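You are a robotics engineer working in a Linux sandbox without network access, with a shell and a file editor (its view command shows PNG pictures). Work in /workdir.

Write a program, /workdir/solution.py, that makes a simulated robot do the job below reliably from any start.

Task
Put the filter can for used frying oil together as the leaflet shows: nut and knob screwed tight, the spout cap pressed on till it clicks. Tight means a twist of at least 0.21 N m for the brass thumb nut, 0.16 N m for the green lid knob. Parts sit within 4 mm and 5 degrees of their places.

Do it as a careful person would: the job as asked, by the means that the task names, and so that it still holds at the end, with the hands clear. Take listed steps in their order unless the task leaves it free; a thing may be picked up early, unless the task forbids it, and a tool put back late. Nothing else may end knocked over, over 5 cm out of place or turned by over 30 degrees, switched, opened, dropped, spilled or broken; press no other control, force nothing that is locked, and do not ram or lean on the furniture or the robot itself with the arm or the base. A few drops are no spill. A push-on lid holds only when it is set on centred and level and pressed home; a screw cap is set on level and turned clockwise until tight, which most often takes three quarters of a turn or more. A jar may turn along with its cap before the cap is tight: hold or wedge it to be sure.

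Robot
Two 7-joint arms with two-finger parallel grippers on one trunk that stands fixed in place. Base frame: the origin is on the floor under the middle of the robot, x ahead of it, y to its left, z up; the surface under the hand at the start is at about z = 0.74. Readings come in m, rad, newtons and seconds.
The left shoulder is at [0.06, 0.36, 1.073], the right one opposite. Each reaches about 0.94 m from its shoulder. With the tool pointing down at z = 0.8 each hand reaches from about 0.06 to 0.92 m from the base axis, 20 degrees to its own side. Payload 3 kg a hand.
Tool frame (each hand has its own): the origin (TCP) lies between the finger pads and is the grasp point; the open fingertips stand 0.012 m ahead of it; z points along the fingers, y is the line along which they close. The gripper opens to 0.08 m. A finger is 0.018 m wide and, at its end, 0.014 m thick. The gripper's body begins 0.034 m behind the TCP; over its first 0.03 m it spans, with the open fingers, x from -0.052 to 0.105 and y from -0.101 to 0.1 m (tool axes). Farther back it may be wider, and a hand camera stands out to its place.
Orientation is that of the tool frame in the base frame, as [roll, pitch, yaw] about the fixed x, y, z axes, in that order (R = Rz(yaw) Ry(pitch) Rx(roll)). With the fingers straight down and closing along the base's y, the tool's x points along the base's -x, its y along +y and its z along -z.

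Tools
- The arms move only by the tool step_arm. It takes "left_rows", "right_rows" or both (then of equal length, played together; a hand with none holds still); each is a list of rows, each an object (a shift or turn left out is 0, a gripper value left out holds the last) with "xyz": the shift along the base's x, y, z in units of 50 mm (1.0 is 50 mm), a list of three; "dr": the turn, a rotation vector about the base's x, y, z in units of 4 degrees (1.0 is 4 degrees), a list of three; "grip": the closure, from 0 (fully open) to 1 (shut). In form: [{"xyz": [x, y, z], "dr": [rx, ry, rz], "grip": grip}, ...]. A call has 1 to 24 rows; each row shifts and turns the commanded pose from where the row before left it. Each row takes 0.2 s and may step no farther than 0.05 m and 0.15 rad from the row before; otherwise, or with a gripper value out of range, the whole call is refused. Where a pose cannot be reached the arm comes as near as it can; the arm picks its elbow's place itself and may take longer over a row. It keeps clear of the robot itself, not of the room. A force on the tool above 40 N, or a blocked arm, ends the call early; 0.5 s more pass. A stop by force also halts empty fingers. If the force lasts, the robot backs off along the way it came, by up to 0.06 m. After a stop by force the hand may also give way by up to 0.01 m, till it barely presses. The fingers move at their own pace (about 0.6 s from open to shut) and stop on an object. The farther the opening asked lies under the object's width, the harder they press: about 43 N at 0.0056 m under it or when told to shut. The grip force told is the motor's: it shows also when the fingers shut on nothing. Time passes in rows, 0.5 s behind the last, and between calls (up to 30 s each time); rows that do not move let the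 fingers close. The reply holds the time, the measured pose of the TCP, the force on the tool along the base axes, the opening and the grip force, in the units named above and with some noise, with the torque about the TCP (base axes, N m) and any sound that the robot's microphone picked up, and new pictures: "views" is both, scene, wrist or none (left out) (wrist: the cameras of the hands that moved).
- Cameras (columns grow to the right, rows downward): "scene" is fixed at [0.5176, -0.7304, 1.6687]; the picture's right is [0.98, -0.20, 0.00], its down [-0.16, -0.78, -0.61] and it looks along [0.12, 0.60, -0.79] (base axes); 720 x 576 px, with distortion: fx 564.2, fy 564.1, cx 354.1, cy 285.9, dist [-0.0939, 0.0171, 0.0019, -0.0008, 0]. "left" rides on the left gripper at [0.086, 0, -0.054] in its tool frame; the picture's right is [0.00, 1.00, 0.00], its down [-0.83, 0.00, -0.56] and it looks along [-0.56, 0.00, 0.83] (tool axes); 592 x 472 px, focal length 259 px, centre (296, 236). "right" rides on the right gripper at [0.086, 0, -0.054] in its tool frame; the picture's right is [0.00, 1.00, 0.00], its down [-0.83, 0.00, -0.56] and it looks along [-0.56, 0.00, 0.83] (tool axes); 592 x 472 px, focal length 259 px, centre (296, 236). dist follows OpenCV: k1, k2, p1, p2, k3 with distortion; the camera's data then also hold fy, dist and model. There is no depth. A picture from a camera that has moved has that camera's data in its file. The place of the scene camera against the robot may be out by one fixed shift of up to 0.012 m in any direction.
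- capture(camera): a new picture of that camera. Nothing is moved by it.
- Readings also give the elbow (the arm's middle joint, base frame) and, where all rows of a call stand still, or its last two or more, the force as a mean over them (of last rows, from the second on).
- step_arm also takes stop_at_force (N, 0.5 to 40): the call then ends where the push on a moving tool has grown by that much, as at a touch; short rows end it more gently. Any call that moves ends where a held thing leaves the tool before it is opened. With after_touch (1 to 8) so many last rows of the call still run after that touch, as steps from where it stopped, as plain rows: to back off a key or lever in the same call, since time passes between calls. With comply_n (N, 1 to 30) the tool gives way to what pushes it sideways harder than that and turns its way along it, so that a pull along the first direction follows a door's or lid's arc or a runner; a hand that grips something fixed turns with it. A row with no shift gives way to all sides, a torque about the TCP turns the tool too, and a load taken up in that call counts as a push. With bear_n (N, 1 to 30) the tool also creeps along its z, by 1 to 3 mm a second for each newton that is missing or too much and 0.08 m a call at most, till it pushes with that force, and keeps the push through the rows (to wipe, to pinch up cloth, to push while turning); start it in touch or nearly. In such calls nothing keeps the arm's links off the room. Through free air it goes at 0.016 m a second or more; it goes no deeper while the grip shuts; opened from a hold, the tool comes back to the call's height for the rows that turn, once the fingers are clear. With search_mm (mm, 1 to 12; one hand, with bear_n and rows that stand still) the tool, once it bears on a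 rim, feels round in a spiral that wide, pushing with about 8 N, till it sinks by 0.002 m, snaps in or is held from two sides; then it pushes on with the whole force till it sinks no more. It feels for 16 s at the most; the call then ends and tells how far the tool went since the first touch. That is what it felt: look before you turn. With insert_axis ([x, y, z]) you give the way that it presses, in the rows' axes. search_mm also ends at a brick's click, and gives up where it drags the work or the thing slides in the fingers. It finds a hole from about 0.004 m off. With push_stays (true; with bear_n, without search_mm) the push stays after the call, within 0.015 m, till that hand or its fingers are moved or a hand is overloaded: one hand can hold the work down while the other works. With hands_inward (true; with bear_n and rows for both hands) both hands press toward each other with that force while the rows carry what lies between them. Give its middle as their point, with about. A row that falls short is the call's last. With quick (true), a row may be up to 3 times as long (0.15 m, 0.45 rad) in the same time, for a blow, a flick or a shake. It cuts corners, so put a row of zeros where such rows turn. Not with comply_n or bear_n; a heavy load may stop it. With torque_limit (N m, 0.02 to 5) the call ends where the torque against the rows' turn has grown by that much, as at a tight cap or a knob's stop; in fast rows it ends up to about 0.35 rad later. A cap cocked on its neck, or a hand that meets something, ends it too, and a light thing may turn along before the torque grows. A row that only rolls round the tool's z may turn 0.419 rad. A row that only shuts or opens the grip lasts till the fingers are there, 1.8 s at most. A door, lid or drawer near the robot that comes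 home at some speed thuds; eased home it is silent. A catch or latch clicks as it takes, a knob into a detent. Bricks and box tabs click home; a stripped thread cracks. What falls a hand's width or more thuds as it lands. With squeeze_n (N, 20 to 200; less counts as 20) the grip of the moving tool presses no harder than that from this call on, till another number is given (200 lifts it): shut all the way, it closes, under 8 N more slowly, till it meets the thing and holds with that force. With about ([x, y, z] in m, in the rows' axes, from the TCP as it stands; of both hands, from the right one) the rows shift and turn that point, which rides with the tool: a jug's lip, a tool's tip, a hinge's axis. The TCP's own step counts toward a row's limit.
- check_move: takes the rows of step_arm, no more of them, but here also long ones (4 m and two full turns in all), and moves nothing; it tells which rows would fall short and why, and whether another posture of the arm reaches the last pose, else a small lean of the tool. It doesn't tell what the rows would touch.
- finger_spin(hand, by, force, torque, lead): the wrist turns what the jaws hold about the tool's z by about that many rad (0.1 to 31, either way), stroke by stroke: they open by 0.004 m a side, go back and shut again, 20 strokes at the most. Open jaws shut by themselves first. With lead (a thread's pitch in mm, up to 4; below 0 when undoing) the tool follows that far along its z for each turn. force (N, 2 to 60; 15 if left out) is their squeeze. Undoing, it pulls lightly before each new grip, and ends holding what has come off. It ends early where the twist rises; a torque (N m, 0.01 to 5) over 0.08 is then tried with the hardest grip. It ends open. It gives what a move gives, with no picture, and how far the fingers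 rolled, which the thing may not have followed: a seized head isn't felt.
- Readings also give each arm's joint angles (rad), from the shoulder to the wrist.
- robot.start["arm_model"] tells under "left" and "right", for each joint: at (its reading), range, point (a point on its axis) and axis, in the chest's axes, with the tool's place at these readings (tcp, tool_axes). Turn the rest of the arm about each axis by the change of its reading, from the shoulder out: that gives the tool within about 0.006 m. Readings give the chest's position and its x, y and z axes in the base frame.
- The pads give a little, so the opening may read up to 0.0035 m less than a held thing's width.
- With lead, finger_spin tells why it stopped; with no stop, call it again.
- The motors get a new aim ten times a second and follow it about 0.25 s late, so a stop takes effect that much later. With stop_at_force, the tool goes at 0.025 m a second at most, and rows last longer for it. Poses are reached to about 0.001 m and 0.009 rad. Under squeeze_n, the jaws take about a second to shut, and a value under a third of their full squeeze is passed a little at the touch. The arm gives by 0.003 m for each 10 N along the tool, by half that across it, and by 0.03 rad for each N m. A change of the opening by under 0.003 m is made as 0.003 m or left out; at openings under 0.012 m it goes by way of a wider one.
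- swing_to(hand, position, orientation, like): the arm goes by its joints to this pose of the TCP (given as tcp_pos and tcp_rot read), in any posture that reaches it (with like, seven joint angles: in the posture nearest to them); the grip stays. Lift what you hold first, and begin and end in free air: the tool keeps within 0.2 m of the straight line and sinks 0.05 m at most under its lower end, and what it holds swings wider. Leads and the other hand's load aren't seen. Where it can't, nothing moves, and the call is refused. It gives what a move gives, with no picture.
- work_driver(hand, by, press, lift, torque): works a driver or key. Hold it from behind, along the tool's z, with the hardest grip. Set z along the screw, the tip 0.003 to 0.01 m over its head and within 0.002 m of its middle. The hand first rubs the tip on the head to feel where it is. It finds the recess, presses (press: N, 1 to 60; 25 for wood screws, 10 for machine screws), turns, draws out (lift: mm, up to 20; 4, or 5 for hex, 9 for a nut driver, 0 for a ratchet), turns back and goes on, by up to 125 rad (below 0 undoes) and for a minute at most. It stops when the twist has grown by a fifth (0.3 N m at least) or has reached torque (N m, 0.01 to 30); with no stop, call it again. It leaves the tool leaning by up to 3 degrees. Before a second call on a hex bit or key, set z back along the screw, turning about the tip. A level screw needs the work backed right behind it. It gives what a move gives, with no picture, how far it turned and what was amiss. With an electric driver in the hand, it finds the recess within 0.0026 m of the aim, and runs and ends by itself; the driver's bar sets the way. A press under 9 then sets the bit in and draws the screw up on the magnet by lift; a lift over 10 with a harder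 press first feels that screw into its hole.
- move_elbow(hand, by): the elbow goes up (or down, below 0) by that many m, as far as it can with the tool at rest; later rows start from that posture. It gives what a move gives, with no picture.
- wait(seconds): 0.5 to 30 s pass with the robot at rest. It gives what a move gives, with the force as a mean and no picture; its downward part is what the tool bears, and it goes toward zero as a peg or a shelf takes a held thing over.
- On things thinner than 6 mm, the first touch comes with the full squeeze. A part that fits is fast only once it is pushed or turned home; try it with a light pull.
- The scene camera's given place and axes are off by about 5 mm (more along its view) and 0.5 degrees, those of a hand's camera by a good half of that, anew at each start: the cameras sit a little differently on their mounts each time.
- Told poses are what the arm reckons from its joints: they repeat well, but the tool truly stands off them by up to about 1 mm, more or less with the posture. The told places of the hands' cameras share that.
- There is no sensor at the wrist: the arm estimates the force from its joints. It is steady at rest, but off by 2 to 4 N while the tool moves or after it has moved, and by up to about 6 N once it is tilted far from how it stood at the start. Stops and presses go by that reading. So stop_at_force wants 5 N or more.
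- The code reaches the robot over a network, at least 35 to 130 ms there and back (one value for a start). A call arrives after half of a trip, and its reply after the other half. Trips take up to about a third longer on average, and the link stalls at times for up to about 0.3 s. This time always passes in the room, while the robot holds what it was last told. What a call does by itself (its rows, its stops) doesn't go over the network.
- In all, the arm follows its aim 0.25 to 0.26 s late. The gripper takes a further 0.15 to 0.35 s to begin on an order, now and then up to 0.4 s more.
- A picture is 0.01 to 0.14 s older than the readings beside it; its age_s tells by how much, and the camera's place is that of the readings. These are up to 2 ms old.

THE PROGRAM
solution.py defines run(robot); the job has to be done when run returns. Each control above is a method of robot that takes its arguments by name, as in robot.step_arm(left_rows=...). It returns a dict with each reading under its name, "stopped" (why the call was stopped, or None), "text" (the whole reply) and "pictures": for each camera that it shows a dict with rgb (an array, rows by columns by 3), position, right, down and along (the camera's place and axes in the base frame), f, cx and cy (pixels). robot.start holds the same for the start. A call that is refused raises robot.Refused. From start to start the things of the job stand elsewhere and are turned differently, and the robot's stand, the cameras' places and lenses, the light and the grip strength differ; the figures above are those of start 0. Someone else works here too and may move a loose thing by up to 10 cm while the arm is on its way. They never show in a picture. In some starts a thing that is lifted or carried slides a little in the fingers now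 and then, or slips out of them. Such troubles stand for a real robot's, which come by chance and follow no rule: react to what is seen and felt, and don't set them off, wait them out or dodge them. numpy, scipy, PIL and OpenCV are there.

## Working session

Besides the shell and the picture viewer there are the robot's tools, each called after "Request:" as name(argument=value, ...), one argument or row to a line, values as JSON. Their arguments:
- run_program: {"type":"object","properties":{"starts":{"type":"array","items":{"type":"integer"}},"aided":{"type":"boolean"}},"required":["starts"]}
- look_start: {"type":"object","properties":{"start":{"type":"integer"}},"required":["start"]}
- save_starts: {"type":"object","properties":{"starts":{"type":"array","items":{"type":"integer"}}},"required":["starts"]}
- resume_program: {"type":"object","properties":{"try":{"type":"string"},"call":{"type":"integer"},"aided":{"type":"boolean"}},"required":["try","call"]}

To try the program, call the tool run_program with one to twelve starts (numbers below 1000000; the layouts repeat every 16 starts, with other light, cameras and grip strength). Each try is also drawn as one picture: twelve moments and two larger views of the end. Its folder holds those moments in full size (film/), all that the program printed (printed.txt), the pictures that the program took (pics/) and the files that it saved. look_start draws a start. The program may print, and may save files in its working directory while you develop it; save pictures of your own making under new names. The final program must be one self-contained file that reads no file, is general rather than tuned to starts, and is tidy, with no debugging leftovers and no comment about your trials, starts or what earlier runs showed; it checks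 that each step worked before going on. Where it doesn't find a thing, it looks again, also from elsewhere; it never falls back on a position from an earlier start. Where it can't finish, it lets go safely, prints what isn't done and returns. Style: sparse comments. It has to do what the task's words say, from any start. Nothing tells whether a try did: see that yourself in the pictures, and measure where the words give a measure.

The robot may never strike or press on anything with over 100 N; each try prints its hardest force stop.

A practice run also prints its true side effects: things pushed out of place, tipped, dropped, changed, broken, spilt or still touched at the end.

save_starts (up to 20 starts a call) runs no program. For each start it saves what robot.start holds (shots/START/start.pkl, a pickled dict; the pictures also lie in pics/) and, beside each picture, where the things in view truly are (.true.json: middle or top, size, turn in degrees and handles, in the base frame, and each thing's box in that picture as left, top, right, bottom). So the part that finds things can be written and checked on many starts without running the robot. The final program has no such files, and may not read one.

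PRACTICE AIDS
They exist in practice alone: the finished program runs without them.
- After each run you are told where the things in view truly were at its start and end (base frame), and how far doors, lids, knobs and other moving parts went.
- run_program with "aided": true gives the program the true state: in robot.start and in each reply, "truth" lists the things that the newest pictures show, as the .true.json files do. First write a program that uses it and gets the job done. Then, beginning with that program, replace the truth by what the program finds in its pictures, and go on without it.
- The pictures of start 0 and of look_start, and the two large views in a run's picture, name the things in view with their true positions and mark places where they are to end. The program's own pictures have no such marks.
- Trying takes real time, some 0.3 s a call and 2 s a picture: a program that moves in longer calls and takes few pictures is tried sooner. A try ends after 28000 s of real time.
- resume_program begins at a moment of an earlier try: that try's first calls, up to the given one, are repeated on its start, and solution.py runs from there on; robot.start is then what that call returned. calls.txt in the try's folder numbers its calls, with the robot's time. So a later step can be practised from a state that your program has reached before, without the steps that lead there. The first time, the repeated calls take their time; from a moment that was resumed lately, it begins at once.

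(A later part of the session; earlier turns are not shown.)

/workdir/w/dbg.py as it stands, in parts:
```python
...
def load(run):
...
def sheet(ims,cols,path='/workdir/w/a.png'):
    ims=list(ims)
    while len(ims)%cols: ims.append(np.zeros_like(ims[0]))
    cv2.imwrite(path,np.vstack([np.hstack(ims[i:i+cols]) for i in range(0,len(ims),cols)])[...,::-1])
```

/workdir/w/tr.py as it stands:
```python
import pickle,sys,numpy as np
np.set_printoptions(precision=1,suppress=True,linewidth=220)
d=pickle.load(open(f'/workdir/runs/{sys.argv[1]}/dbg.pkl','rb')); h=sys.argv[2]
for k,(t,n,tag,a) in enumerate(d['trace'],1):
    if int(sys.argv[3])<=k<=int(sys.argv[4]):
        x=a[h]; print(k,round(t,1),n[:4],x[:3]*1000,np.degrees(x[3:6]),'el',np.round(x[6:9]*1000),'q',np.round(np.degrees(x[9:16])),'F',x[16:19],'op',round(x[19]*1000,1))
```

Request:
run_program(
  starts=[47,34,48,49,50,51,52,53,56,58,60,61],
  aided=true,
)

```text
start 47: the program ran to its end; ended at 1269 s after 586 calls; force stops 0; side effects: none; picture: runs/039_start47/film.png
truly, at the start (base frame, m): cream oil can middle [0.646, 0.143, 0.795], turned -93.0 degrees; filter bowl middle [0.825, 0.199, 0.78], turned 152.0 degrees; filter cartridge middle [0.418, -0.264, 0.754], turned -162.0 degrees; mesh sieve middle [0.643, -0.095, 0.761], turned 3.0 degrees; oil can lid middle [0.711, 0.44, 0.766], turned -141.0 degrees; brass thumb nut middle [0.535, -0.183, 0.757], turned 90.0 degrees; green lid knob middle [0.742, -0.248, 0.755], turned -147.0 degrees; spout cap middle [0.362, -0.036, 0.749], turned -74.0 degrees; purple drying board middle [0.655, -0.128, 0.744], turned -90.0 degrees; green drying board middle [0.671, 0.39, 0.744], turned -88.0 degrees; filter can leaflet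 middle [0.929, -0.15, 0.873], turned -89.0 degrees
truly, at the end (base frame, m): cream oil can middle [0.652, 0.143, 0.795], turned -95.0 degrees; filter bowl middle [0.654, 0.144, 0.86], turned 128.0 degrees; mesh sieve middle [0.653, 0.144, 0.889], turned -82.0 degrees; oil can lid middle [0.653, 0.144, 0.914], turned -83.0 degrees; green lid knob middle [0.653, 0.144, 0.937], turned 145.0 degrees; spout cap middle [0.661, 0.249, 0.845], turned 1.0 degrees; green drying board middle [0.671, 0.39, 0.744], turned -88.0 degrees
nut: the nut is not where it was
The can is put together.

start 34: the program ran to its end; ended at 1446 s after 662 calls; force stops 0; side effects: none; picture: runs/039_start34/film.png
truly, at the start (base frame, m): cream oil can middle [0.669, -0.076, 0.795], turned -85.0 degrees; filter bowl middle [0.759, 0.202, 0.788], turned -112.0 degrees; filter cartridge middle [0.439, -0.206, 0.754], turned 158.0 degrees; mesh sieve middle [0.716, -0.453, 0.76], turned -121.0 degrees; oil can lid middle [0.531, 0.16, 0.766], turned -167.0 degrees; brass thumb nut middle [0.527, -0.391, 0.757], turned 89.0 degrees; green lid knob middle [0.5, -0.461, 0.755], turned -8.0 degrees; spout cap middle [0.565, -0.226, 0.751], turned -9.0 degrees; purple drying board middle [0.649, -0.339, 0.744], turned -91.0 degrees; green drying board middle [0.674, 0.154, 0.744], turned -89.0 degrees; filter can leaflet middle [0.927, -0.367, 0.873], turned -89.0 degrees
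truly, at the end (base frame, m): cream oil can middle [0.672, -0.015, 0.795], turned -78.0 degrees; filter bowl middle [0.673, -0.014, 0.86], turned -137.0 degrees; mesh sieve middle [0.672, -0.015, 0.889], turned -44.0 degrees; oil can lid middle [0.672, -0.015, 0.914], turned 85.0 degrees; green lid knob middle [0.672, -0.015, 0.937], turned -83.0 degrees; spout cap middle [0.649, 0.088, 0.845], turned -51.0 degrees; purple drying board middle [0.649, -0.339, 0.744], turned -91.0 degrees; filter can leaflet middle [0.927, -0.367, 0.873], turned -89.0 degrees
cap: the can had to be moved for the cap
The can is put together.

start 48: the program ran to its end; ended at 2446 s after 953 calls; force stops 0; side effects: op sieve on the floor; picture: runs/039_start48/film.png
truly, at the start (base frame, m): cream oil can middle [0.743, -0.071, 0.795], turned -77.0 degrees; filter bowl middle [0.904, 0.169, 0.788], turned -109.0 degrees; filter cartridge middle [0.54, -0.184, 0.754], turned -167.0 degrees; mesh sieve middle [0.819, -0.339, 0.761], turned 89.0 degrees; oil can lid middle [0.594, 0.199, 0.764], turned 18.0 degrees; brass thumb nut middle [0.621, -0.39, 0.757], turned 89.0 degrees; green lid knob middle [0.489, -0.324, 0.755], turned 9.0 degrees; spout cap middle [0.883, -0.121, 0.749], turned 72.0 degrees; green drying board middle [0.76, 0.161, 0.744], turned -90.0 degrees; purple drying board middle [0.741, -0.337, 0.744], turned -91.0 degrees
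truly, at the end (base frame, m): cream oil can middle [0.745, -0.071, 0.795], turned -76.0 degrees; filter bowl middle [0.734, -0.064, 0.872], turned -146.0 degrees; filter cartridge middle [0.728, -0.061, 0.851], turned -155.0 degrees; mesh sieve middle [0.111, 0.513, 0.013], turned -146.0 degrees; oil can lid middle [0.594, 0.199, 0.764], turned 18.0 degrees; brass thumb nut middle [0.734, -0.065, 0.873], turned 163.0 degrees; green lid knob middle [0.489, -0.324, 0.755], turned 9.0 degrees; spout cap middle [0.883, -0.121, 0.749], turned 72.0 degrees; purple drying board middle [0.741, -0.337, 0.744], turned -91.0 degrees
cartridge: the cartridge is not where it was
sieve: the sieve does not sit right
sieve: the bowl is not where it was
sieve: the can is not to be seen
sieve: the sieve slipped out of the fingers
sieve: the can is not to be seen
sieve: the can is not to be seen
sieve: the can is not to be seen
sieve: the can is not to be seen
sieve: the can is not to be seen
sieve: the can is not to be seen
sieve: the can is not to be seen
sieve: the can is not to be seen
Not done: sieve, lid, knob, cap

start 49: the program ran to its end; ended at 1265 s after 594 calls; force stops 0; side effects: none; picture: runs/039_start49/film.png
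truly, at the start (base frame, m): cream oil can middle [0.664, 0.018, 0.795], turned -87.0 degrees; filter bowl middle [0.754, 0.272, 0.788], turned 95.0 degrees; filter cartridge middle [0.486, -0.157, 0.759], turned 34.0 degrees; mesh sieve middle [0.731, -0.246, 0.761], turned 87.0 degrees; oil can lid middle [0.459, 0.267, 0.764], turned -162.0 degrees; brass thumb nut middle [0.531, -0.291, 0.757], turned 87.0 degrees; green lid knob middle [0.622, -0.242, 0.763], turned -51.0 degrees; spout cap middle [0.792, -0.019, 0.749], turned 157.0 degrees; green drying board middle [0.63, 0.268, 0.744], turned -95.0 degrees; purple drying board middle [0.653, -0.242, 0.744], turned -93.0 degrees
truly, at the end (base frame, m): cream oil can middle [0.602, -0.042, 0.795], turned -86.0 degrees; filter bowl middle [0.604, -0.04, 0.86], turned 64.0 degrees; mesh sieve middle [0.603, -0.041, 0.889], turned 77.0 degrees; oil can lid middle [0.602, -0.041, 0.914], turned 77.0 degrees; green lid knob middle [0.602, -0.041, 0.937], turned 43.0 degrees; spout cap middle [0.595, 0.064, 0.845], turned -23.0 degrees; green drying board middle [0.63, 0.268, 0.744], turned -95.0 degrees; purple drying board middle [0.653, -0.242, 0.744], turned -93.0 degrees
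sieve: the sieve is not where it was
cap: the can had to be moved for the cap
The can is put together.

start 50: the program ran to its end; ended at 1693 s after 779 calls; force stops 0; side effects: none; picture: runs/039_start50/film.png
truly, at the start (base frame, m): cream oil can middle [0.669, -0.076, 0.795], turned -85.0 degrees; filter bowl middle [0.759, 0.202, 0.788], turned -112.0 degrees; filter cartridge middle [0.439, -0.206, 0.754], turned 158.0 degrees; mesh sieve middle [0.716, -0.453, 0.76], turned -121.0 degrees; oil can lid middle [0.531, 0.16, 0.766], turned -167.0 degrees; brass thumb nut middle [0.527, -0.391, 0.757], turned 89.0 degrees; green lid knob middle [0.5, -0.461, 0.755], turned -8.0 degrees; spout cap middle [0.565, -0.226, 0.751], turned -9.0 degrees; green drying board middle [0.674, 0.154, 0.744], turned -89.0 degrees; purple drying board middle [0.649, -0.339, 0.744], turned -91.0 degrees; whiting steak middle [0.892, 0.359, 0.757], turned -84.0 degrees
truly, at the end (base frame, m): cream oil can middle [0.742, -0.077, 0.795], turned -85.0 degrees; filter bowl middle [0.742, -0.077, 0.86], turned -159.0 degrees; mesh sieve middle [0.742, -0.077, 0.889], turned -56.0 degrees; oil can lid middle [0.742, -0.077, 0.914], turned 74.0 degrees; green lid knob middle [0.742, -0.077, 0.937], turned -121.0 degrees; spout cap middle [0.733, 0.029, 0.845], turned 41.0 degrees; purple drying board middle [0.649, -0.339, 0.744], turned -91.0 degrees; filter can leaflet middle [0.927, -0.367, 0.873], turned -89.0 degrees
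bowl: the bowl slipped out of the fingers
nut: the nut slipped out of the fingers
cap: the can had to be moved for the cap
The can is put together.

start 51: the program ran to its end; ended at 1050 s after 515 calls; force stops 0; side effects: none; picture: runs/039_start51/film.png
truly, at the start (base frame, m): cream oil can middle [0.7, -0.028, 0.795], turned -90.0 degrees; filter bowl middle [0.843, 0.248, 0.788], turned -105.0 degrees; filter cartridge middle [0.536, -0.258, 0.759], turned 85.0 degrees; mesh sieve middle [0.782, -0.267, 0.761], turned 94.0 degrees; oil can lid middle [0.653, 0.257, 0.766], turned 33.0 degrees; brass thumb nut middle [0.588, -0.335, 0.757], turned 94.0 degrees; green lid knob middle [0.644, -0.199, 0.763], turned -156.0 degrees; spout cap middle [0.507, -0.143, 0.749], turned -165.0 degrees; green drying board middle [0.71, 0.199, 0.744], turned -91.0 degrees; purple drying board middle [0.704, -0.272, 0.744], turned -86.0 degrees
truly, at the end (base frame, m): cream oil can middle [0.702, -0.027, 0.795], turned -88.0 degrees; filter bowl middle [0.702, -0.025, 0.86], turned -174.0 degrees; mesh sieve middle [0.701, -0.026, 0.889], turned 109.0 degrees; oil can lid middle [0.701, -0.027, 0.914], turned 70.0 degrees; green lid knob middle [0.701, -0.027, 0.937], turned -59.0 degrees; spout cap middle [0.699, 0.079, 0.845], turned -135.0 degrees; purple drying board middle [0.704, -0.272, 0.744], turned -86.0 degrees
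The can is put together.

start 52: the program ran to its end; ended at 966 s after 492 calls; force stops 0; side effects: none; picture: runs/039_start52/film.png
truly, at the start (base frame, m): cream oil can middle [0.661, -0.034, 0.795], turned -87.0 degrees; filter bowl middle [0.773, 0.249, 0.788], turned 44.0 degrees; filter cartridge middle [0.494, -0.078, 0.754], turned 89.0 degrees; mesh sieve middle [0.73, -0.366, 0.761], turned 3.0 degrees; oil can lid middle [0.52, 0.208, 0.766], turned 164.0 degrees; brass thumb nut middle [0.535, -0.333, 0.757], turned 90.0 degrees; green lid knob middle [0.577, -0.451, 0.755], turned 129.0 degrees; spout cap middle [0.564, -0.1, 0.749], turned -159.0 degrees; purple drying board middle [0.655, -0.278, 0.744], turned -90.0 degrees; green drying board middle [0.626, 0.215, 0.744], turned -89.0 degrees
truly, at the end (base frame, m): cream oil can middle [0.662, -0.034, 0.795], turned -84.0 degrees; filter bowl middle [0.662, -0.032, 0.86], turned 1.0 degrees; mesh sieve middle [0.661, -0.033, 0.889], turned 15.0 degrees; oil can lid middle [0.661, -0.033, 0.914], turned 18.0 degrees; green lid knob middle [0.661, -0.033, 0.937], turned -151.0 degrees; spout cap middle [0.652, 0.071, 0.845], turned 96.0 degrees; purple drying board middle [0.655, -0.278, 0.744], turned -90.0 degrees; green drying board middle [0.626, 0.215, 0.744], turned -89.0 degrees; filter can leaflet middle [0.924, -0.316, 0.873], turned -92.0 degrees
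The can is put together.

start 53: the program ran to its end; ended at 1347 s after 631 calls; force stops 0; side effects: none; picture: runs/039_start53/film.png
truly, at the start (base frame, m): cream oil can middle [0.65, -0.028, 0.795], turned -90.0 degrees; filter bowl middle [0.768, 0.275, 0.788], turned 167.0 degrees; filter cartridge middle [0.503, 0.05, 0.754], turned -134.0 degrees; mesh sieve middle [0.733, -0.278, 0.761], turned 90.0 degrees; oil can lid middle [0.832, 0.031, 0.758], turned -67.0 degrees; brass thumb nut middle [0.535, -0.333, 0.757], turned 90.0 degrees; green lid knob middle [0.609, -0.396, 0.755], turned -140.0 degrees; spout cap middle [0.772, -0.15, 0.749], turned 172.0 degrees; purple drying board middle [0.655, -0.278, 0.744], turned -90.0 degrees; green drying board middle [0.655, 0.212, 0.744], turned -90.0 degrees; filter can leaflet middle [0.93, -0.298, 0.873], turned -90.0 degrees
truly, at the end (base frame, m): cream oil can middle [0.652, -0.027, 0.795], turned -94.0 degrees; filter bowl middle [0.652, -0.025, 0.86], turned -105.0 degrees; mesh sieve middle [0.652, -0.026, 0.889], turned 41.0 degrees; oil can lid middle [0.652, -0.026, 0.914], turned 82.0 degrees; green lid knob middle [0.652, -0.026, 0.937], turned 112.0 degrees; spout cap middle [0.659, 0.079, 0.845], turned 97.0 degrees; purple drying board middle [0.655, -0.278, 0.744], turned -90.0 degrees; green drying board middle [0.655, 0.212, 0.744], turned -90.0 degrees
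sieve: the sieve is not where it was
The can is put together.

start 56: the program ran to its end; ended at 1160 s after 549 calls; force stops 0; side effects: none; picture: runs/039_start56/film.png
truly, at the start (base frame, m): cream oil can middle [0.698, 0.017, 0.795], turned -91.0 degrees; filter bowl middle [0.867, 0.077, 0.78], turned -147.0 degrees; filter cartridge middle [0.575, -0.17, 0.762], turned -2.0 degrees; mesh sieve middle [0.742, -0.22, 0.761], turned 79.0 degrees; oil can lid middle [0.712, 0.36, 0.766], turned 83.0 degrees; brass thumb nut middle [0.585, -0.283, 0.757], turned 90.0 degrees; green lid knob middle [0.472, -0.087, 0.755], turned 16.0 degrees; spout cap middle [0.522, -0.318, 0.749], turned -153.0 degrees; purple drying board middle [0.705, -0.228, 0.744], turned -90.0 degrees; green drying board middle [0.714, 0.269, 0.744], turned -90.0 degrees
truly, at the end (base frame, m): cream oil can middle [0.701, 0.018, 0.795], turned -89.0 degrees; filter bowl middle [0.702, 0.019, 0.86], turned -108.0 degrees; mesh sieve middle [0.701, 0.019, 0.889], turned 75.0 degrees; oil can lid middle [0.7, 0.019, 0.914], turned -16.0 degrees; green lid knob middle [0.7, 0.019, 0.937], turned 56.0 degrees; spout cap middle [0.7, 0.124, 0.845], turned -48.0 degrees; green drying board middle [0.714, 0.269, 0.744], turned -90.0 degrees
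nut: the nut is not where it was
The can is put together.

start 58: the program ran to its end; ended at 1035 s after 529 calls; force stops 0; side effects: none; picture: runs/039_start58/film.png
truly, at the start (base frame, m): cream oil can middle [0.652, 0.033, 0.795], turned -91.0 degrees; filter bowl middle [0.821, 0.322, 0.786], turned -131.0 degrees; filter cartridge middle [0.446, -0.144, 0.754], turned 98.0 degrees; mesh sieve middle [0.737, -0.224, 0.761], turned 91.0 degrees; oil can lid middle [0.471, 0.267, 0.764], turned -162.0 degrees; brass thumb nut middle [0.54, -0.283, 0.757], turned 91.0 degrees; green lid knob middle [0.701, -0.342, 0.755], turned -78.0 degrees; spout cap middle [0.527, 0.127, 0.749], turned -173.0 degrees; purple drying board middle [0.659, -0.225, 0.744], turned -89.0 degrees; green drying board middle [0.655, 0.262, 0.744], turned -90.0 degrees; filter can leaflet middle [0.93, -0.248, 0.873], turned -90.0 degrees
truly, at the end (base frame, m): cream oil can middle [0.654, 0.034, 0.795], turned -91.0 degrees; filter bowl middle [0.654, 0.037, 0.86], turned 157.0 degrees; mesh sieve middle [0.653, 0.036, 0.889], turned 94.0 degrees; oil can lid middle [0.653, 0.036, 0.914], turned 117.0 degrees; green lid knob middle [0.653, 0.036, 0.937], turned -119.0 degrees; spout cap middle [0.655, 0.141, 0.845], turned -158.0 degrees; green drying board middle [0.655, 0.262, 0.744], turned -90.0 degrees; purple drying board middle [0.659, -0.225, 0.744], turned -89.0 degrees
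The can is put together.

start 60: the program ran to its end; ended at 1256 s after 597 calls; force stops 0; side effects: none; picture: runs/039_start60/film.png
truly, at the start (base frame, m): cream oil can middle [0.65, 0.123, 0.795], turned -87.0 degrees; filter bowl middle [0.718, 0.458, 0.786], turned 51.0 degrees; filter cartridge middle [0.778, 0.182, 0.754], turned 81.0 degrees; mesh sieve middle [0.711, -0.18, 0.761], turned -90.0 degrees; oil can lid middle [0.463, 0.317, 0.763], turned 144.0 degrees; brass thumb nut middle [0.535, -0.183, 0.757], turned 90.0 degrees; green lid knob middle [0.598, -0.089, 0.763], turned 133.0 degrees; spout cap middle [0.406, -0.229, 0.749], turned 149.0 degrees; purple drying board middle [0.655, -0.128, 0.744], turned -90.0 degrees; green drying board middle [0.653, 0.366, 0.744], turned -96.0 degrees; filter can leaflet middle [0.934, -0.137, 0.873], turned -90.0 degrees
truly, at the end (base frame, m): cream oil can middle [0.652, 0.124, 0.795], turned -89.0 degrees; filter bowl middle [0.652, 0.127, 0.86], turned -19.0 degrees; mesh sieve middle [0.652, 0.125, 0.889], turned -105.0 degrees; oil can lid middle [0.652, 0.125, 0.914], turned 11.0 degrees; green lid knob middle [0.652, 0.125, 0.937], turned -169.0 degrees; spout cap middle [0.649, 0.23, 0.845], turned -178.0 degrees; green drying board middle [0.653, 0.366, 0.744], turned -96.0 degrees
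cartridge: the cartridge slipped out of the fingers
cartridge: the cartridge slipped out of the fingers
sieve: the sieve slides in the fingers
The can is put together.

start 61: the program ran to its end; ended at 1713 s after 762 calls; force stops 0; side effects: none; picture: runs/039_start61/film.png
truly, at the start (base frame, m): cream oil can middle [0.703, 0.077, 0.795], turned -90.0 degrees; filter bowl middle [0.914, 0.147, 0.78], turned -60.0 degrees; filter cartridge middle [0.459, -0.109, 0.754], turned 2.0 degrees; mesh sieve middle [0.783, -0.178, 0.761], turned 90.0 degrees; oil can lid middle [0.609, 0.325, 0.766], turned 146.0 degrees; brass thumb nut middle [0.585, -0.233, 0.757], turned 90.0 degrees; green lid knob middle [0.564, -0.299, 0.755], turned -117.0 degrees; spout cap middle [0.699, -0.057, 0.751], turned -177.0 degrees; green drying board middle [0.709, 0.303, 0.744], turned -90.0 degrees; purple drying board middle [0.705, -0.178, 0.744], turned -90.0 degrees; filter can leaflet middle [0.981, -0.186, 0.873], turned -91.0 degrees
truly, at the end (base frame, m): cream oil can middle [0.706, 0.077, 0.795], turned -88.0 degrees; filter bowl middle [0.707, 0.078, 0.86], turned 75.0 degrees; mesh sieve middle [0.706, 0.079, 0.889], turned 122.0 degrees; oil can lid middle [0.705, 0.079, 0.914], turned 91.0 degrees; green lid knob middle [0.705, 0.079, 0.937], turned 34.0 degrees; spout cap middle [0.702, 0.184, 0.845], turned -64.0 degrees; green drying board middle [0.709, 0.303, 0.744], turned -90.0 degrees
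cartridge: the cartridge slipped out of the fingers
cartridge: the cartridge slipped out of the fingers
nut: the nut slipped out of the fingers
knob: the knob slipped out of the fingers
The can is put together.
```

```bash
cd /workdir; cut -c1-260 runs/039_start48/dbg.txt | head -90
```

```text
[0 c0 v0 r0] SURVEY BOWL
[36 c24 v6 r26]   calib 0.77 [-3.2  1.   5.8] [-0.3  0.1  0.2]
[36 c24 v6 r27]   calib 0.87 [ 2.2 -0.5  0.5] [-0.   0.1 -0.1]
[36 c24 v6 r176]   spout 103 103.0
[36 c24 v6 r247]    0.66 sieve err [-0.3  1.4  0.5] tilt 0.0/0 | lid err [-0.2  0.2 -0.6] tilt 5.4/6 | can err [-0.6  1.2  0. ] tilt 0.0/0 | bowl err [-0.1  0.8 -1.2] tilt 0.6/0 | cartridge err [ 1.   0.3 -0. ] tilt 0.0/0 | knob err [ 1.2  0.9 -0. ] tilt 0.0/0
[36 c24 v6 r247] PICK BOWL
[36 c24 v6 r253]   plan left lean -10 cost 4.2
[82 c30 v8 r303]   loose err [-0.3  0.8 -0.7] tilt 0.2/0 q [0.77, 0.73]
[82 c30 v8 r306]   plan left lean -10 cost 4.1
[94 c34 v9 r314]   loose err [-0.3  0.8 -0.6] tilt 0.2/0 q [0.78, 0.72, 0.69]
[108 c47 v11 r327]   load hold [ 6.  64.5 31.1] -9.9 seen [ 6.  64.5 31.1] -9.9 true [ 5.2 64.1 31. ] tilt 0.6/1 q 0.69 op 3.5 F 21.0
[108 c47 v11 r327] PUT_IN LEFT
[114 c49 v12 r333]   load hold [ 5.2 64.3 31.6] -9.8 seen [ 5.2 64.3 31.6] -9.8 true [ 4.9 64.7 31.4] tilt 0.4/0 q 0.71 op 3.5 F 21.4
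[114 c49 v12 r333]   level can [742.4 -69.8 739.3] err [-0.5  1.  -0.7] tilt 0.2/0 q [0.71]
[129 c60 v12 r347]   lowered to [-0.6 -0.3 -0.6] F [-1.1  2.7  1.5]
[132 c63 v12 r350] CHECK_FITTED LEFT BOWL
[141 c67 v14 r357]   FITTED bowl [-0.7 -1.3 -0. ] 0
[141 c67 v14 r357] PICK CARTRIDGE
[141 c67 v14 r358]   plan right lean 0 cost 2.6
[165 c78 v16 r388]   loose err [ 0.4 -0.7 -0.1] tilt 0.0/0 q [0.71, 0.73]
[165 c78 v16 r389]   plan right lean 0 cost 2.7
[177 c82 v16 r397]   MOVED cartridge [0.54, -0.184, 0.754] -> [0.601, -0.155, 0.754] tilt 0 yaw -167.0 -163.0
[177 c82 v17 r398] !! Lost the cartridge is not where it was ['pick', 'measure_loose', 'check_seen', '__init__'] op 3.5
[177 c82 v17 r398] SURVEY CARTRIDGE
[218 c106 v23 r489]   spout 103 103.0
[218 c106 v23 r541]    0.79 sieve err [-0.3  1.5  0.5] tilt 0.0/0 | lid err [-0.2  0.3 -0.8] tilt 5.5/6 | bowl err [ 0.5 -0.   0. ] tilt 0.0/0 | knob err [ 1.2  1.4 -0. ] tilt 0.0/0 | nut err [-0.3  0.5 -0. ] tilt 0.0/0 | cap err [-0.5 -0.2 -0. ] tilt 0.0/0 | 
[218 c106 v23 r541] PICK CARTRIDGE
[218 c106 v23 r542]   plan right lean 0 cost 1.5
[262 c112 v25 r567]   loose err [-0.5 -0.6 -0.1] tilt 0.0/0 q [0.74, 0.69]
[262 c112 v25 r567]   plan right lean 0 cost 1.5
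[274 c116 v26 r574]   loose err [-0.5 -0.6 -0.2] tilt 0.0/0 q [0.74, 0.7, 0.66]
[288 c129 v28 r588]   load hold [ 0.2 -0.  17.6] 0.5 seen [ 0.3 -0.2 18.6] 0.3 true [-0.3  0.4 17.4] tilt 0.0/0 q 0.63 op 57.0 F 20.6
[288 c129 v28 r588] PUT_IN RIGHT
[294 c131 v29 r595]   load hold [ 0.2 -0.  17.6] 0.5 seen [ 0.3 -0.2 18.6] 0.3 true [-0.3  0.1 17.7] tilt 0.6/0 q 0.62 op 57.0 F 21.1
[294 c131 v29 r596]   level bowl [742.3 -71.4 818.6] err [ 0.3 -0.3 -1.4] tilt 0.1/0 q [0.82]
[308 c141 v29 r606]   lowered to [ 0.1  0.1 13.5] F [-1.1 -0.6  0.5]
[311 c143 v29 r608] CHECK_FITTED RIGHT CARTRIDGE
[320 c147 v31 r616]   level bowl [742.3 -71.1 818.3] err [ 0.3 -0.2 -1.7] tilt 0.1/0 q [0.77, 0.72]
[320 c147 v31 r617]   spout 104 103.0
[320 c147 v31 r617]   FITTED cartridge [ 0.3 -1.3 -0. ] 0
[320 c147 v31 r617] PICK NUT
[320 c147 v31 r617]   plan right lean 0 cost 1.8
[335 c153 v33 r651]   loose err [-0.9 -0.8 -0.1] tilt 0.0/0 q [0.68, 0.71]
[335 c153 v33 r651]   plan right lean 0 cost 1.8
[352 c157 v34 r660]   loose err [-0.9 -0.9 -0.1] tilt 0.0/0 q [0.68, 0.72, 0.7]
[366 c170 v36 r672]   load hold [ 0.1 -0.   8.1] -0.3 seen [-1.4  0.1  9.6] 1.6 true [-0.8  0.4  7.9] tilt 0.1/0 q 0.77 op 29.6 F 21.1
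[366 c170 v36 r672] PUT_IN RIGHT
[375 c173 v37 r682]   load hold [ 0.1 -0.   8.1] -0.3 seen [-1.4  0.1  9.6] 1.6 true [-0.   0.4  8. ] tilt 0.3/0 q 0.58 op 29.5 F 20.8
[375 c173 v37 r683]   level bowl [742.2 -71.2 818.3] err [ 0.2 -0.2 -1.7] tilt 0.1/0 q [0.75, 0.72, 0.85]
[387 c183 v37 r695]   lowered to [ 0.3 -0.2  7.3] F [-1.2 -0.8 -0.5]
[567 c257 v37 r883]   strokes L8@874.9 L8@875.7 L8@874.6 L8@875.1 L8@872.6 L8@872.8 L8@871.0 L8@870.0 L16@869.1 L16@868.9*8 s16@869.1*7
[567 c257 v37 r883] CHECK_FITTED RIGHT NUT
[575 c261 v39 r889]   level bowl [744.6 -68.8 818.5] err [-0.3 -0.7 -1.5] tilt 0.1/0 q [0.82, 0.72]
[575 c261 v39 r889]   spout 99 101.0
[575 c261 v39 r890]   FITTED nut [ 1.2  1.7 -0. ] 0
[575 c261 v39 r890] PICK SIEVE
[575 c261 v39 r890]   plan right lean 0 cost 1.3
[586 c267 v41 r905]   loose err [-0.3  0.3  0.3] tilt 0.0/0 q [0.84, 0.76]
[586 c267 v41 r905]   plan right lean 0 cost 1.4
[596 c271 v42 r912]   loose err [-0.3  0.3  0.2] tilt 0.0/0 q [0.85, 0.76, 0.61]
[610 c283 v44 r924]   load hold [ -0.5 -57.   18.7] -0.3 seen [ -0.5 -57.   18.7] -0.3 true [ -1.5 -56.8  17.3] tilt 0.9/1 q 0.66 op 3.6 F 21.1
[610 c283 v44 r924] PUT_IN RIGHT
[617 c286 v45 r933]   load hold [ -0.3 -57.   18.4] -0.3 seen [ -0.3 -57.   18.4] -0.3 true [ -0.8 -57.   16.3] tilt 0.2/0 q 0.61 op 3.6 F 20.9
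[617 c286 v45 r933]   level bowl [744.7 -68.6 818.4] err [-0.3 -0.6 -1.6] tilt 0.1/0 q [0.83, 0.69, 0.64]
[628 c296 v45 r945]   lowered to [ 0.1 -0.2 17.7] F [ 0.3 -1.1  0.3]
[631 c299 v45 r948] CHECK_FITTED RIGHT SIEVE
[639 c303 v47 r953] !! Trouble the sieve does not sit right ['persist', 'fit_part', 'check_fitted'] op 3.6
[639 c303 v47 r953] PICK SIEVE
[639 c303 v47 r954]   plan right lean 0 cost 0.7
[649 c308 v49 r965]   loose err [-0.5 -0.3 -0.4] tilt 7.4/7 q [0.83, 0.69]
[649 c308 v49 r966]   plan right lean 0 cost 0.6
[656 c311 v50 r972]   loose err [-0.6 -0.4 -0.8] tilt 7.5/7 q [0.81, 0.68, 0.75]
[670 c324 v52 r991]   load hold [  1.1 -57.   17.8] -0.6 seen [  1.1 -57.   17.8] -0.6 true [  0.3 -56.8  16.1] tilt 6.8/7 q 0.62 op 4.3 F 21.2
[670 c324 v52 r991] PUT_IN RIGHT
[675 c327 v53 r999]   load hold [  0.9 -56.9  18.2] -0.5 seen [  0.9 -56.9  18.2] -0.5 true [  0.3 -56.6  15.9] tilt 0.2/0 q 0.59 op 4.3 F 20.8
[675 c327 v53 r1001] !! Lost the bowl is not where it was ['measure_top', 'measure_level', 'check_seen', '__init__'] op 4.3
[675 c327 v53 r1001] SURVEY SIEVE
[716 c349 v59 r1059]    0 lid err [-0.2  0.3 -0.8] tilt 5.5/6 | bowl err [ 10.7  -4.6 -12. ] tilt 0.0/19 | knob err [ 1.2  1.4 -0. ] tilt 0.0/0 | cap err [-0.5 -0.2 -0. ] tilt 0.0/0
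[763 c367 v65 r1151]    0 lid err [-0.2  0.3 -0.8] tilt 5.5/6 | bowl err [ 10.7  -4.6 -12. ] tilt 0.0/19 | knob err [ 1.2  1.4 -0. ] tilt 0.0/0 | cap err [-0.5 -0.2 -0. ] tilt 0.0/0
[823 c388 v71 r1273]    0 lid err [-0.2  0.3 -0.8] tilt 5.5/6 | bowl err [ 10.7  -4.6 -12. ] tilt 0.0/19 | knob err [ 1.2  1.4 -0. ] tilt 0.0/0 | cap err [-0.5 -0.2 -0. ] tilt 0.0/0
[823 c388 v71 r1273] !! Lost the can is not to be seen ['persist', 'survey', '__init__'] op 3.5
[823 c388 v71 r1273] SURVEY SIEVE
[881 c404 v74 r1322] STOP stopped in row 15 (right hand): the held thing left the tool; the commanded pose is now the measured one
[881 c404 v74 r1322]   >> heard: thud
[881 c404 v74 r1322] !! Lost the sieve slipped out of the fingers ['travel', 'follow', 'step', '__init__'] op 3.5
[881 c404 v74 r1322] SURVEY SIEVE
[884 c405 v74 r1325]   >> heard: thud, thud
[921 c428 v80 r1370]    0 lid err [-0.2  0.3 -0.8] tilt 5.5/6 | bowl err [ 10.7  -4.6 -12. ] tilt 0.0/19 | knob err [ 1.2  1.4 -0. ] tilt 0.0/0 | cap err [-0.5 -0.2 -0. ] tilt 0.0/0
[970 c448 v86 r1492]    0 lid err [-0.2  0.3 -0.8] tilt 5.5/6 | bowl err [ 10.7  -4.6 -12. ] tilt 0.0/19 | knob err [ 1.2  1.4 -0. ] tilt 0.0/0 | cap err [-0.5 -0.2 -0. ] tilt 0.0/0
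[1042 c472 v92 r1631]    0 lid err [-0.2  0.3 -0.8] tilt 5.5/6 | bowl err [ 10.7  -4.6 -12. ] tilt 0.0/19 | knob err [ 1.2  1.4 -0. ] tilt 0.0/0 | cap err [-0.5 -0.2 -0. ] tilt 0.0/0
```

View /workdir/runs/039_start48/film.png

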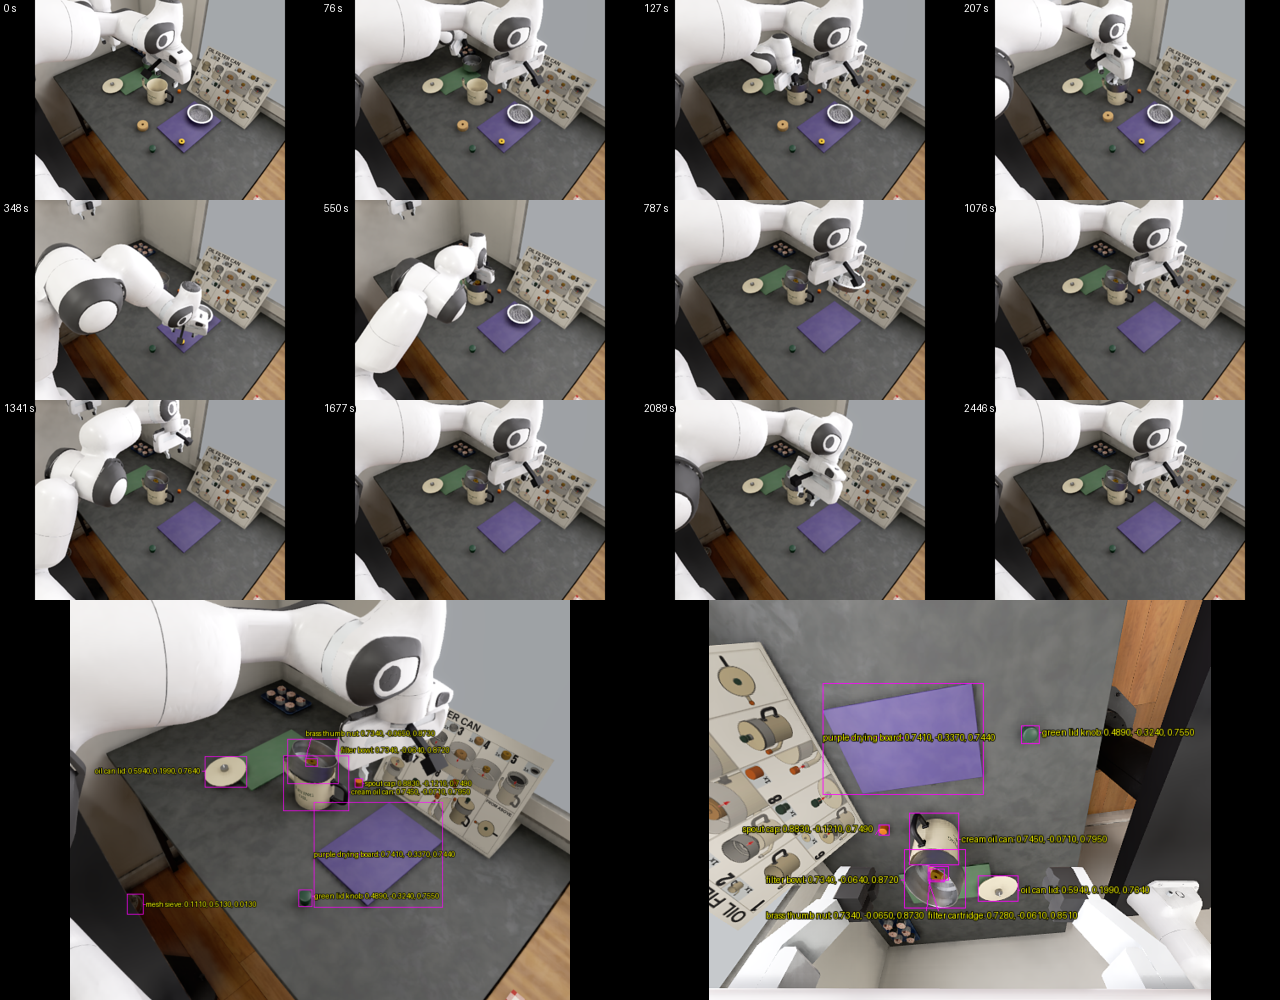

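```bash
cd /workdir/w; cat > a4.py <<'E'
from dbg import *
V,d=load('039_start48')
ims=[]
for i in range(44,53):
    v=V[i]; t=v.e['truth']
    print(i,v.e['tag'],v.e['p']*1000,{k:(t[k]['centre'],t[k]['tilt']) for k in ('bowl','sieve','can') if k in t})
    if i>44: ims.append(np.ascontiguousarray(v.rgb[::-1,::-1]))
sheet([cv2.resize(i,None,fx=.8,fy=.8) for i in ims],4)
E
python a4.py; python tr.py 039_start48 right 290 328; grep -h -E "FAIL|NOVIEW|Error" mc?.txt; cat mc?.txt | wc -l
```

```text
44 put_in right [692.3 -39.2 944.7] {'bowl': ([0.745, -0.068, 0.86], 0), 'sieve': ([0.744, -0.068, 0.941], 0), 'can': ([0.744, -0.071, 0.795], 0)}
45 check_fitted right sieve [ 724.3 -104.3 1024.1] {'bowl': ([0.745, -0.069, 0.86], 0), 'sieve': ([0.741, -0.066, 0.898], 7), 'can': ([0.744, -0.071, 0.795], 0)}
46 check_fitted right sieve [ 708.7  -47.8 1023.9] {'bowl': ([0.745, -0.069, 0.86], 0), 'sieve': ([0.741, -0.066, 0.898], 7), 'can': ([0.744, -0.071, 0.795], 0)}
47 pick sieve [ 700.2  -65.7 1028.9] {'bowl': ([0.745, -0.069, 0.86], 0), 'sieve': ([0.741, -0.066, 0.898], 7), 'can': ([0.744, -0.071, 0.795], 0)}
48 pick sieve [ 741.3 -107.9 1029.5] {'bowl': ([0.745, -0.069, 0.86], 0), 'sieve': ([0.741, -0.066, 0.898], 7), 'can': ([0.744, -0.071, 0.795], 0)}
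49 pick sieve [686.7 -35.5 959.9] {'bowl': ([0.745, -0.069, 0.86], 0), 'sieve': ([0.741, -0.066, 0.898], 7), 'can': ([0.744, -0.071, 0.795], 0)}
50 pick sieve [691.3 -37.5 910.3] {'bowl': ([0.747, -0.069, 0.86], 0), 'sieve': ([0.742, -0.067, 0.903], 3), 'can': ([0.746, -0.072, 0.795], 0)}
51 pick sieve [692.1 -38.2 945.6] {'bowl': ([0.733, -0.064, 0.872], 18), 'sieve': ([0.742, -0.068, 0.935], 7), 'can': ([0.745, -0.071, 0.795], 0)}
52 put_in right [687.3 -51.7 943.5] {'bowl': ([0.734, -0.064, 0.872], 19), 'sieve': ([0.744, -0.067, 0.94], 0), 'can': ([0.745, -0.071, 0.795], 0)}
290 620.4 step [694.3 -39.5 944.9] [-167.5    0.1 -119.9] el [ 278. -259. 1294.] q [ 22.  33.   8.  93. -20.  50. -19.] F [-0.4 -1.3  0.2] op 3.6
291 622.2 step [692.4 -39.1 923.5] [-167.5    0.  -119.9] el [ 283. -257. 1288.] q [ 22.  34.   8.  94. -20.  47. -19.] F [-2.1 -1.6 -0.6] op 3.6
292 622.9 step [692.7 -39.3 922.8] [-167.5    0.1 -119.9] el [ 283. -257. 1288.] q [ 22.  34.   8.  94. -20.  47. -19.] F [-1.9 -1.6  0. ] op 3.6
293 623.7 step [692.5 -39.5 923.8] [-168.     0.7 -119.9] el [ 283. -258. 1289.] q [ 22.  34.   8.  94. -20.  47. -19.] F [-1.8 -0.2 -0.9] op 3.6
294 624.4 step [693.4 -38.9 923.3] [-167.7    0.  -119.9] el [ 284. -256. 1287.] q [ 22.  34.   8.  93. -20.  48. -19.] F [-0.7 -0.3 -1.3] op 3.6
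295 625.2 step [692.6 -39.5 923.7] [-167.6    0.6 -119.9] el [ 283. -258. 1289.] q [ 22.  34.   8.  94. -20.  47. -19.] F [-1.2  0.6 -0.6] op 3.6
296 628.0 step [692.9 -39.5 913. ] [-167.6    0.5 -119.9] el [ 286. -256. 1285.] q [ 22.  35.   8.  94. -20.  46. -18.] F [ 0.3 -1.1  0.3] op 3.6
297 628.8 step [692.8 -39.5 913.5] [-167.6    0.5 -119.9] el [ 286. -256. 1285.] q [ 22.  35.   8.  94. -20.  46. -18.] F [-0.1 -1.3 -1.6] op 3.6
298 629.7 step [692.8 -39.4 913.8] [-167.6    0.5 -119.9] el [ 286. -256. 1285.] q [ 22.  35.   8.  94. -20.  46. -18.] F [-0.2 -1.4 -0.8] op 29.6
299 631.3 step [692.4 -39.4 953.8] [-167.7    0.6 -119.9] el [ 274. -262. 1299.] q [ 22.  32.   8.  93. -19.  50. -20.] F [-0.7 -1.6  0.1] op 29.6
300 633.5 step [ 724.2 -104.3 1023.9] [ 179.8    0.1 -120.1] el [ 288. -293. 1297.] q [ 12.  32.  11.  80.  -6.  68. -36.] F [ 0.2  0.  -1.3] op 29.6
301 634.2 step [ 724.3 -104.3 1024.1] [ 179.8    0.1 -120.1] el [ 288. -293. 1297.] q [ 12.  32.  11.  80.  -6.  68. -36.] F [ 0.2  0.  -1.4] op 29.6
302 638.2 step [ 708.7  -47.7 1024. ] [-179.9   -0.1  150.2] el [ 279. -252. 1290.] q [27. 34. -1. 77.  1. 69. 55.] F [-2.  -1.2 -1.6] op 29.6
303 638.9 step [ 708.7  -47.8 1023.9] [-179.9   -0.1  150.2] el [ 279. -252. 1290.] q [27. 34. -1. 77.  1. 69. 55.] F [-2.1 -1.3 -1.6] op 29.6
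304 640.9 step [ 708.7  -47.8 1024. ] [-179.9   -0.1  150.2] el [ 279. -252. 1290.] q [27. 34. -1. 77.  1. 69. 55.] F [-2.1 -1.2 -1.6] op 80.0
305 643.2 step [ 700.2  -65.8 1029. ] [-179.9    0.   179.9] el [ 271. -268. 1305.] q [23. 30.  3. 82. -2. 68. 26.] F [-0.7 -1.4 -0.2] op 80.0
306 643.9 step [ 700.2  -65.7 1028.9] [-179.9    0.   179.9] el [ 271. -268. 1305.] q [23. 30.  3. 82. -2. 68. 26.] F [-0.6 -1.4 -0.1] op 80.0
307 647.8 step [ 741.3 -108.  1029. ] [-180.    -0.1  -90.1] el [ 303. -298. 1282.] q [  9.  36.  15.  74. -10.  71. -65.] F [-0.2 -0.8 -1.2] op 80.0
308 648.6 step [ 741.3 -107.9 1029.5] [-180.    -0.1  -90.1] el [ 303. -298. 1282.] q [  9.  36.  15.  74. -10.  71. -65.] F [ 0.2 -0.9 -0.5] op 80.0
309 654.0 step [686.8 -35.4 960.4] [-174.5    0.  -120.1] el [ 280. -265. 1295.] q [ 20.  33.  11.  89. -13.  56. -25.] F [-1.4 -1.6  1.1] op 80.0
310 655.4 step [686.7 -35.5 959.9] [-174.5    0.  -120.1] el [ 280. -265. 1295.] q [ 19.  33.  11.  90. -13.  56. -25.] F [-1.  -0.7 -0.3] op 29.6
311 656.1 step [686.7 -35.5 959.9] [-174.5    0.  -120.1] el [ 280. -265. 1295.] q [ 19.  33.  11.  90. -13.  56. -25.] F [-1.  -0.7 -0.3] op 29.6
312 657.0 step [689.8 -35.9 941.3] [-174.4    0.1 -120.6] el [ 286. -263. 1288.] q [ 20.  34.  10.  90. -13.  54. -24.] F [ 0.1 -1.  -0.4] op 29.6
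313 657.8 step [688.9 -36.8 940. ] [-174.4    0.1 -120.1] el [ 286. -264. 1288.] q [ 19.  34.  10.  90. -13.  54. -24.] F [-0.8  0.2  0. ] op 29.6
314 658.5 step [688.8 -36.8 939.9] [-174.5    0.1 -120.1] el [ 286. -264. 1288.] q [ 19.  34.  10.  90. -13.  54. -24.] F [-0.7  0.2  0. ] op 29.6
315 659.3 step [689.5 -36.2 939.9] [-174.4    0.6 -120.6] el [ 286. -264. 1288.] q [ 19.  34.  10.  90. -13.  53. -24.] F [ 0.4 -1.   0.3] op 29.6
316 661.8 step [691.9 -38.9 911.2] [-174.3    0.6 -120.6] el [ 295. -262. 1278.] q [ 19.  37.  10.  91. -14.  50. -23.] F [ 0.2 -0.8 -0.3] op 29.6
317 662.6 step [690.7 -37.5 910.5] [-175.     0.2 -120.6] el [ 295. -261. 1277.] q [ 19.  37.  10.  90. -13.  51. -24.] F [-0.5 -1.4 -0.9] op 29.6
318 663.3 step [692.  -37.5 910.4] [-174.4    0.1 -120.1] el [ 296. -261. 1276.] q [ 20.  37.  10.  90. -14.  51. -24.] F [ 1.1 -0.9 -0.5] op 29.6
319 664.1 step [691.5 -38.5 910.4] [-174.4    0.1 -120.1] el [ 295. -261. 1277.] q [ 20.  37.  10.  91. -14.  51. -24.] F [-0.2 -1.2  0.1] op 29.6
320 664.8 step [692.  -37.4 910.8] [-174.5    0.1 -120.6] el [ 295. -260. 1276.] q [ 20.  37.  10.  90. -14.  51. -23.] F [-0.1 -0.1 -0.1] op 29.6
321 666.2 step [691.2 -37.5 910.3] [-174.6    0.1 -120.7] el [ 295. -260. 1276.] q [ 20.  37.  10.  90. -14.  51. -23.] F [-3.1  0.2 -0.8] op 4.9
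322 666.9 step [691.3 -37.5 910.3] [-174.6    0.1 -120.7] el [ 295. -260. 1276.] q [ 20.  37.  10.  90. -14.  51. -23.] F [-3.1  0.3 -0.9] op 4.9
323 669.0 step [692.1 -38.2 945.5] [-174.5    0.1 -120.6] el [ 286. -264. 1288.] q [ 19.  34.  10.  89. -13.  55. -24.] F [ 0.1 -0.5 -1.5] op 4.3
324 669.8 step [692.1 -38.2 945.6] [-174.5    0.1 -120.6] el [ 286. -264. 1288.] q [ 19.  34.  10.  89. -13.  55. -24.] F [-0.3 -0.2 -1.6] op 4.3
325 672.6 step [687.2 -51.6 954.6] [-167.7    0.6 -104.8] el [ 269. -277. 1310.] q [ 18.  29.  11.  98. -19.  45. -36.] F [-1.3 -1.1 -0.3] op 4.3
326 673.8 step [687.2 -51.6 943.3] [-167.7    0.5 -104.8] el [ 272. -275. 1306.] q [ 18.  30.  11.  99. -19.  44. -35.] F [0.4 0.1 0.1] op 4.3
327 674.6 step [687.3 -51.7 943.5] [-167.7    0.6 -104.8] el [ 272. -276. 1307.] q [ 18.  30.  11.  99. -19.  44. -35.] F [0.3 0.1 0. ] op 4.3
328 680.8 step [ 624.1 -376.8 1149.6] [-179.1    0.  -100.6] el [ 142. -362. 1389.] q [ -3.  -0.   2. 107.  -0.  72. -81.] F [-1.5 -0.7 -1.5] op 4.3
74 L 5 lid self[ 9. -2.] [0.92 0.01] 0 can [ 0.65 -0.03] |  SLIDENone FAIL 3s
154 L 13 bowl self[ 8. -1.] [0.99 0.14] 0 can [0.7  0.08] |  SLIDENone FAIL 8s
190 L 15 cartridge self[-6. -1.] [ 0.36 -0.28] 0 can [0.65 0.14] |  r35 c14.4 NOVIEW >0@[0.46 0.04] l0 c2.6 6s
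706 L 1 cap self[8. 4.] [0.87 0.02] 0 can [0.66 0.02] |  SLIDENone FAIL 7s
832 L 0 cap self[5. 6.] [ 0.93 -0.06] 0 can [ 0.74 -0.07] |  SLIDENone FAIL 5s
11 L 5 lid self[ 7. -1.] [0.9  0.02] 0 can [ 0.65 -0.03] |  SLIDENone FAIL 2s
65 L 0 nut can[8. 2.] [ 0.62 -0.39] 0 can [ 0.82 -0.05] |  SLIDENone FAIL 9s
315 L 13 bowl self[ 9. -0.] [1.   0.14] 0 can [0.7  0.08] |  SLIDENone FAIL 8s
545 L 0 cap self[3. 9.] [ 0.91 -0.03] 0 can [ 0.74 -0.07] |  SLIDENone FAIL 4s
900
```

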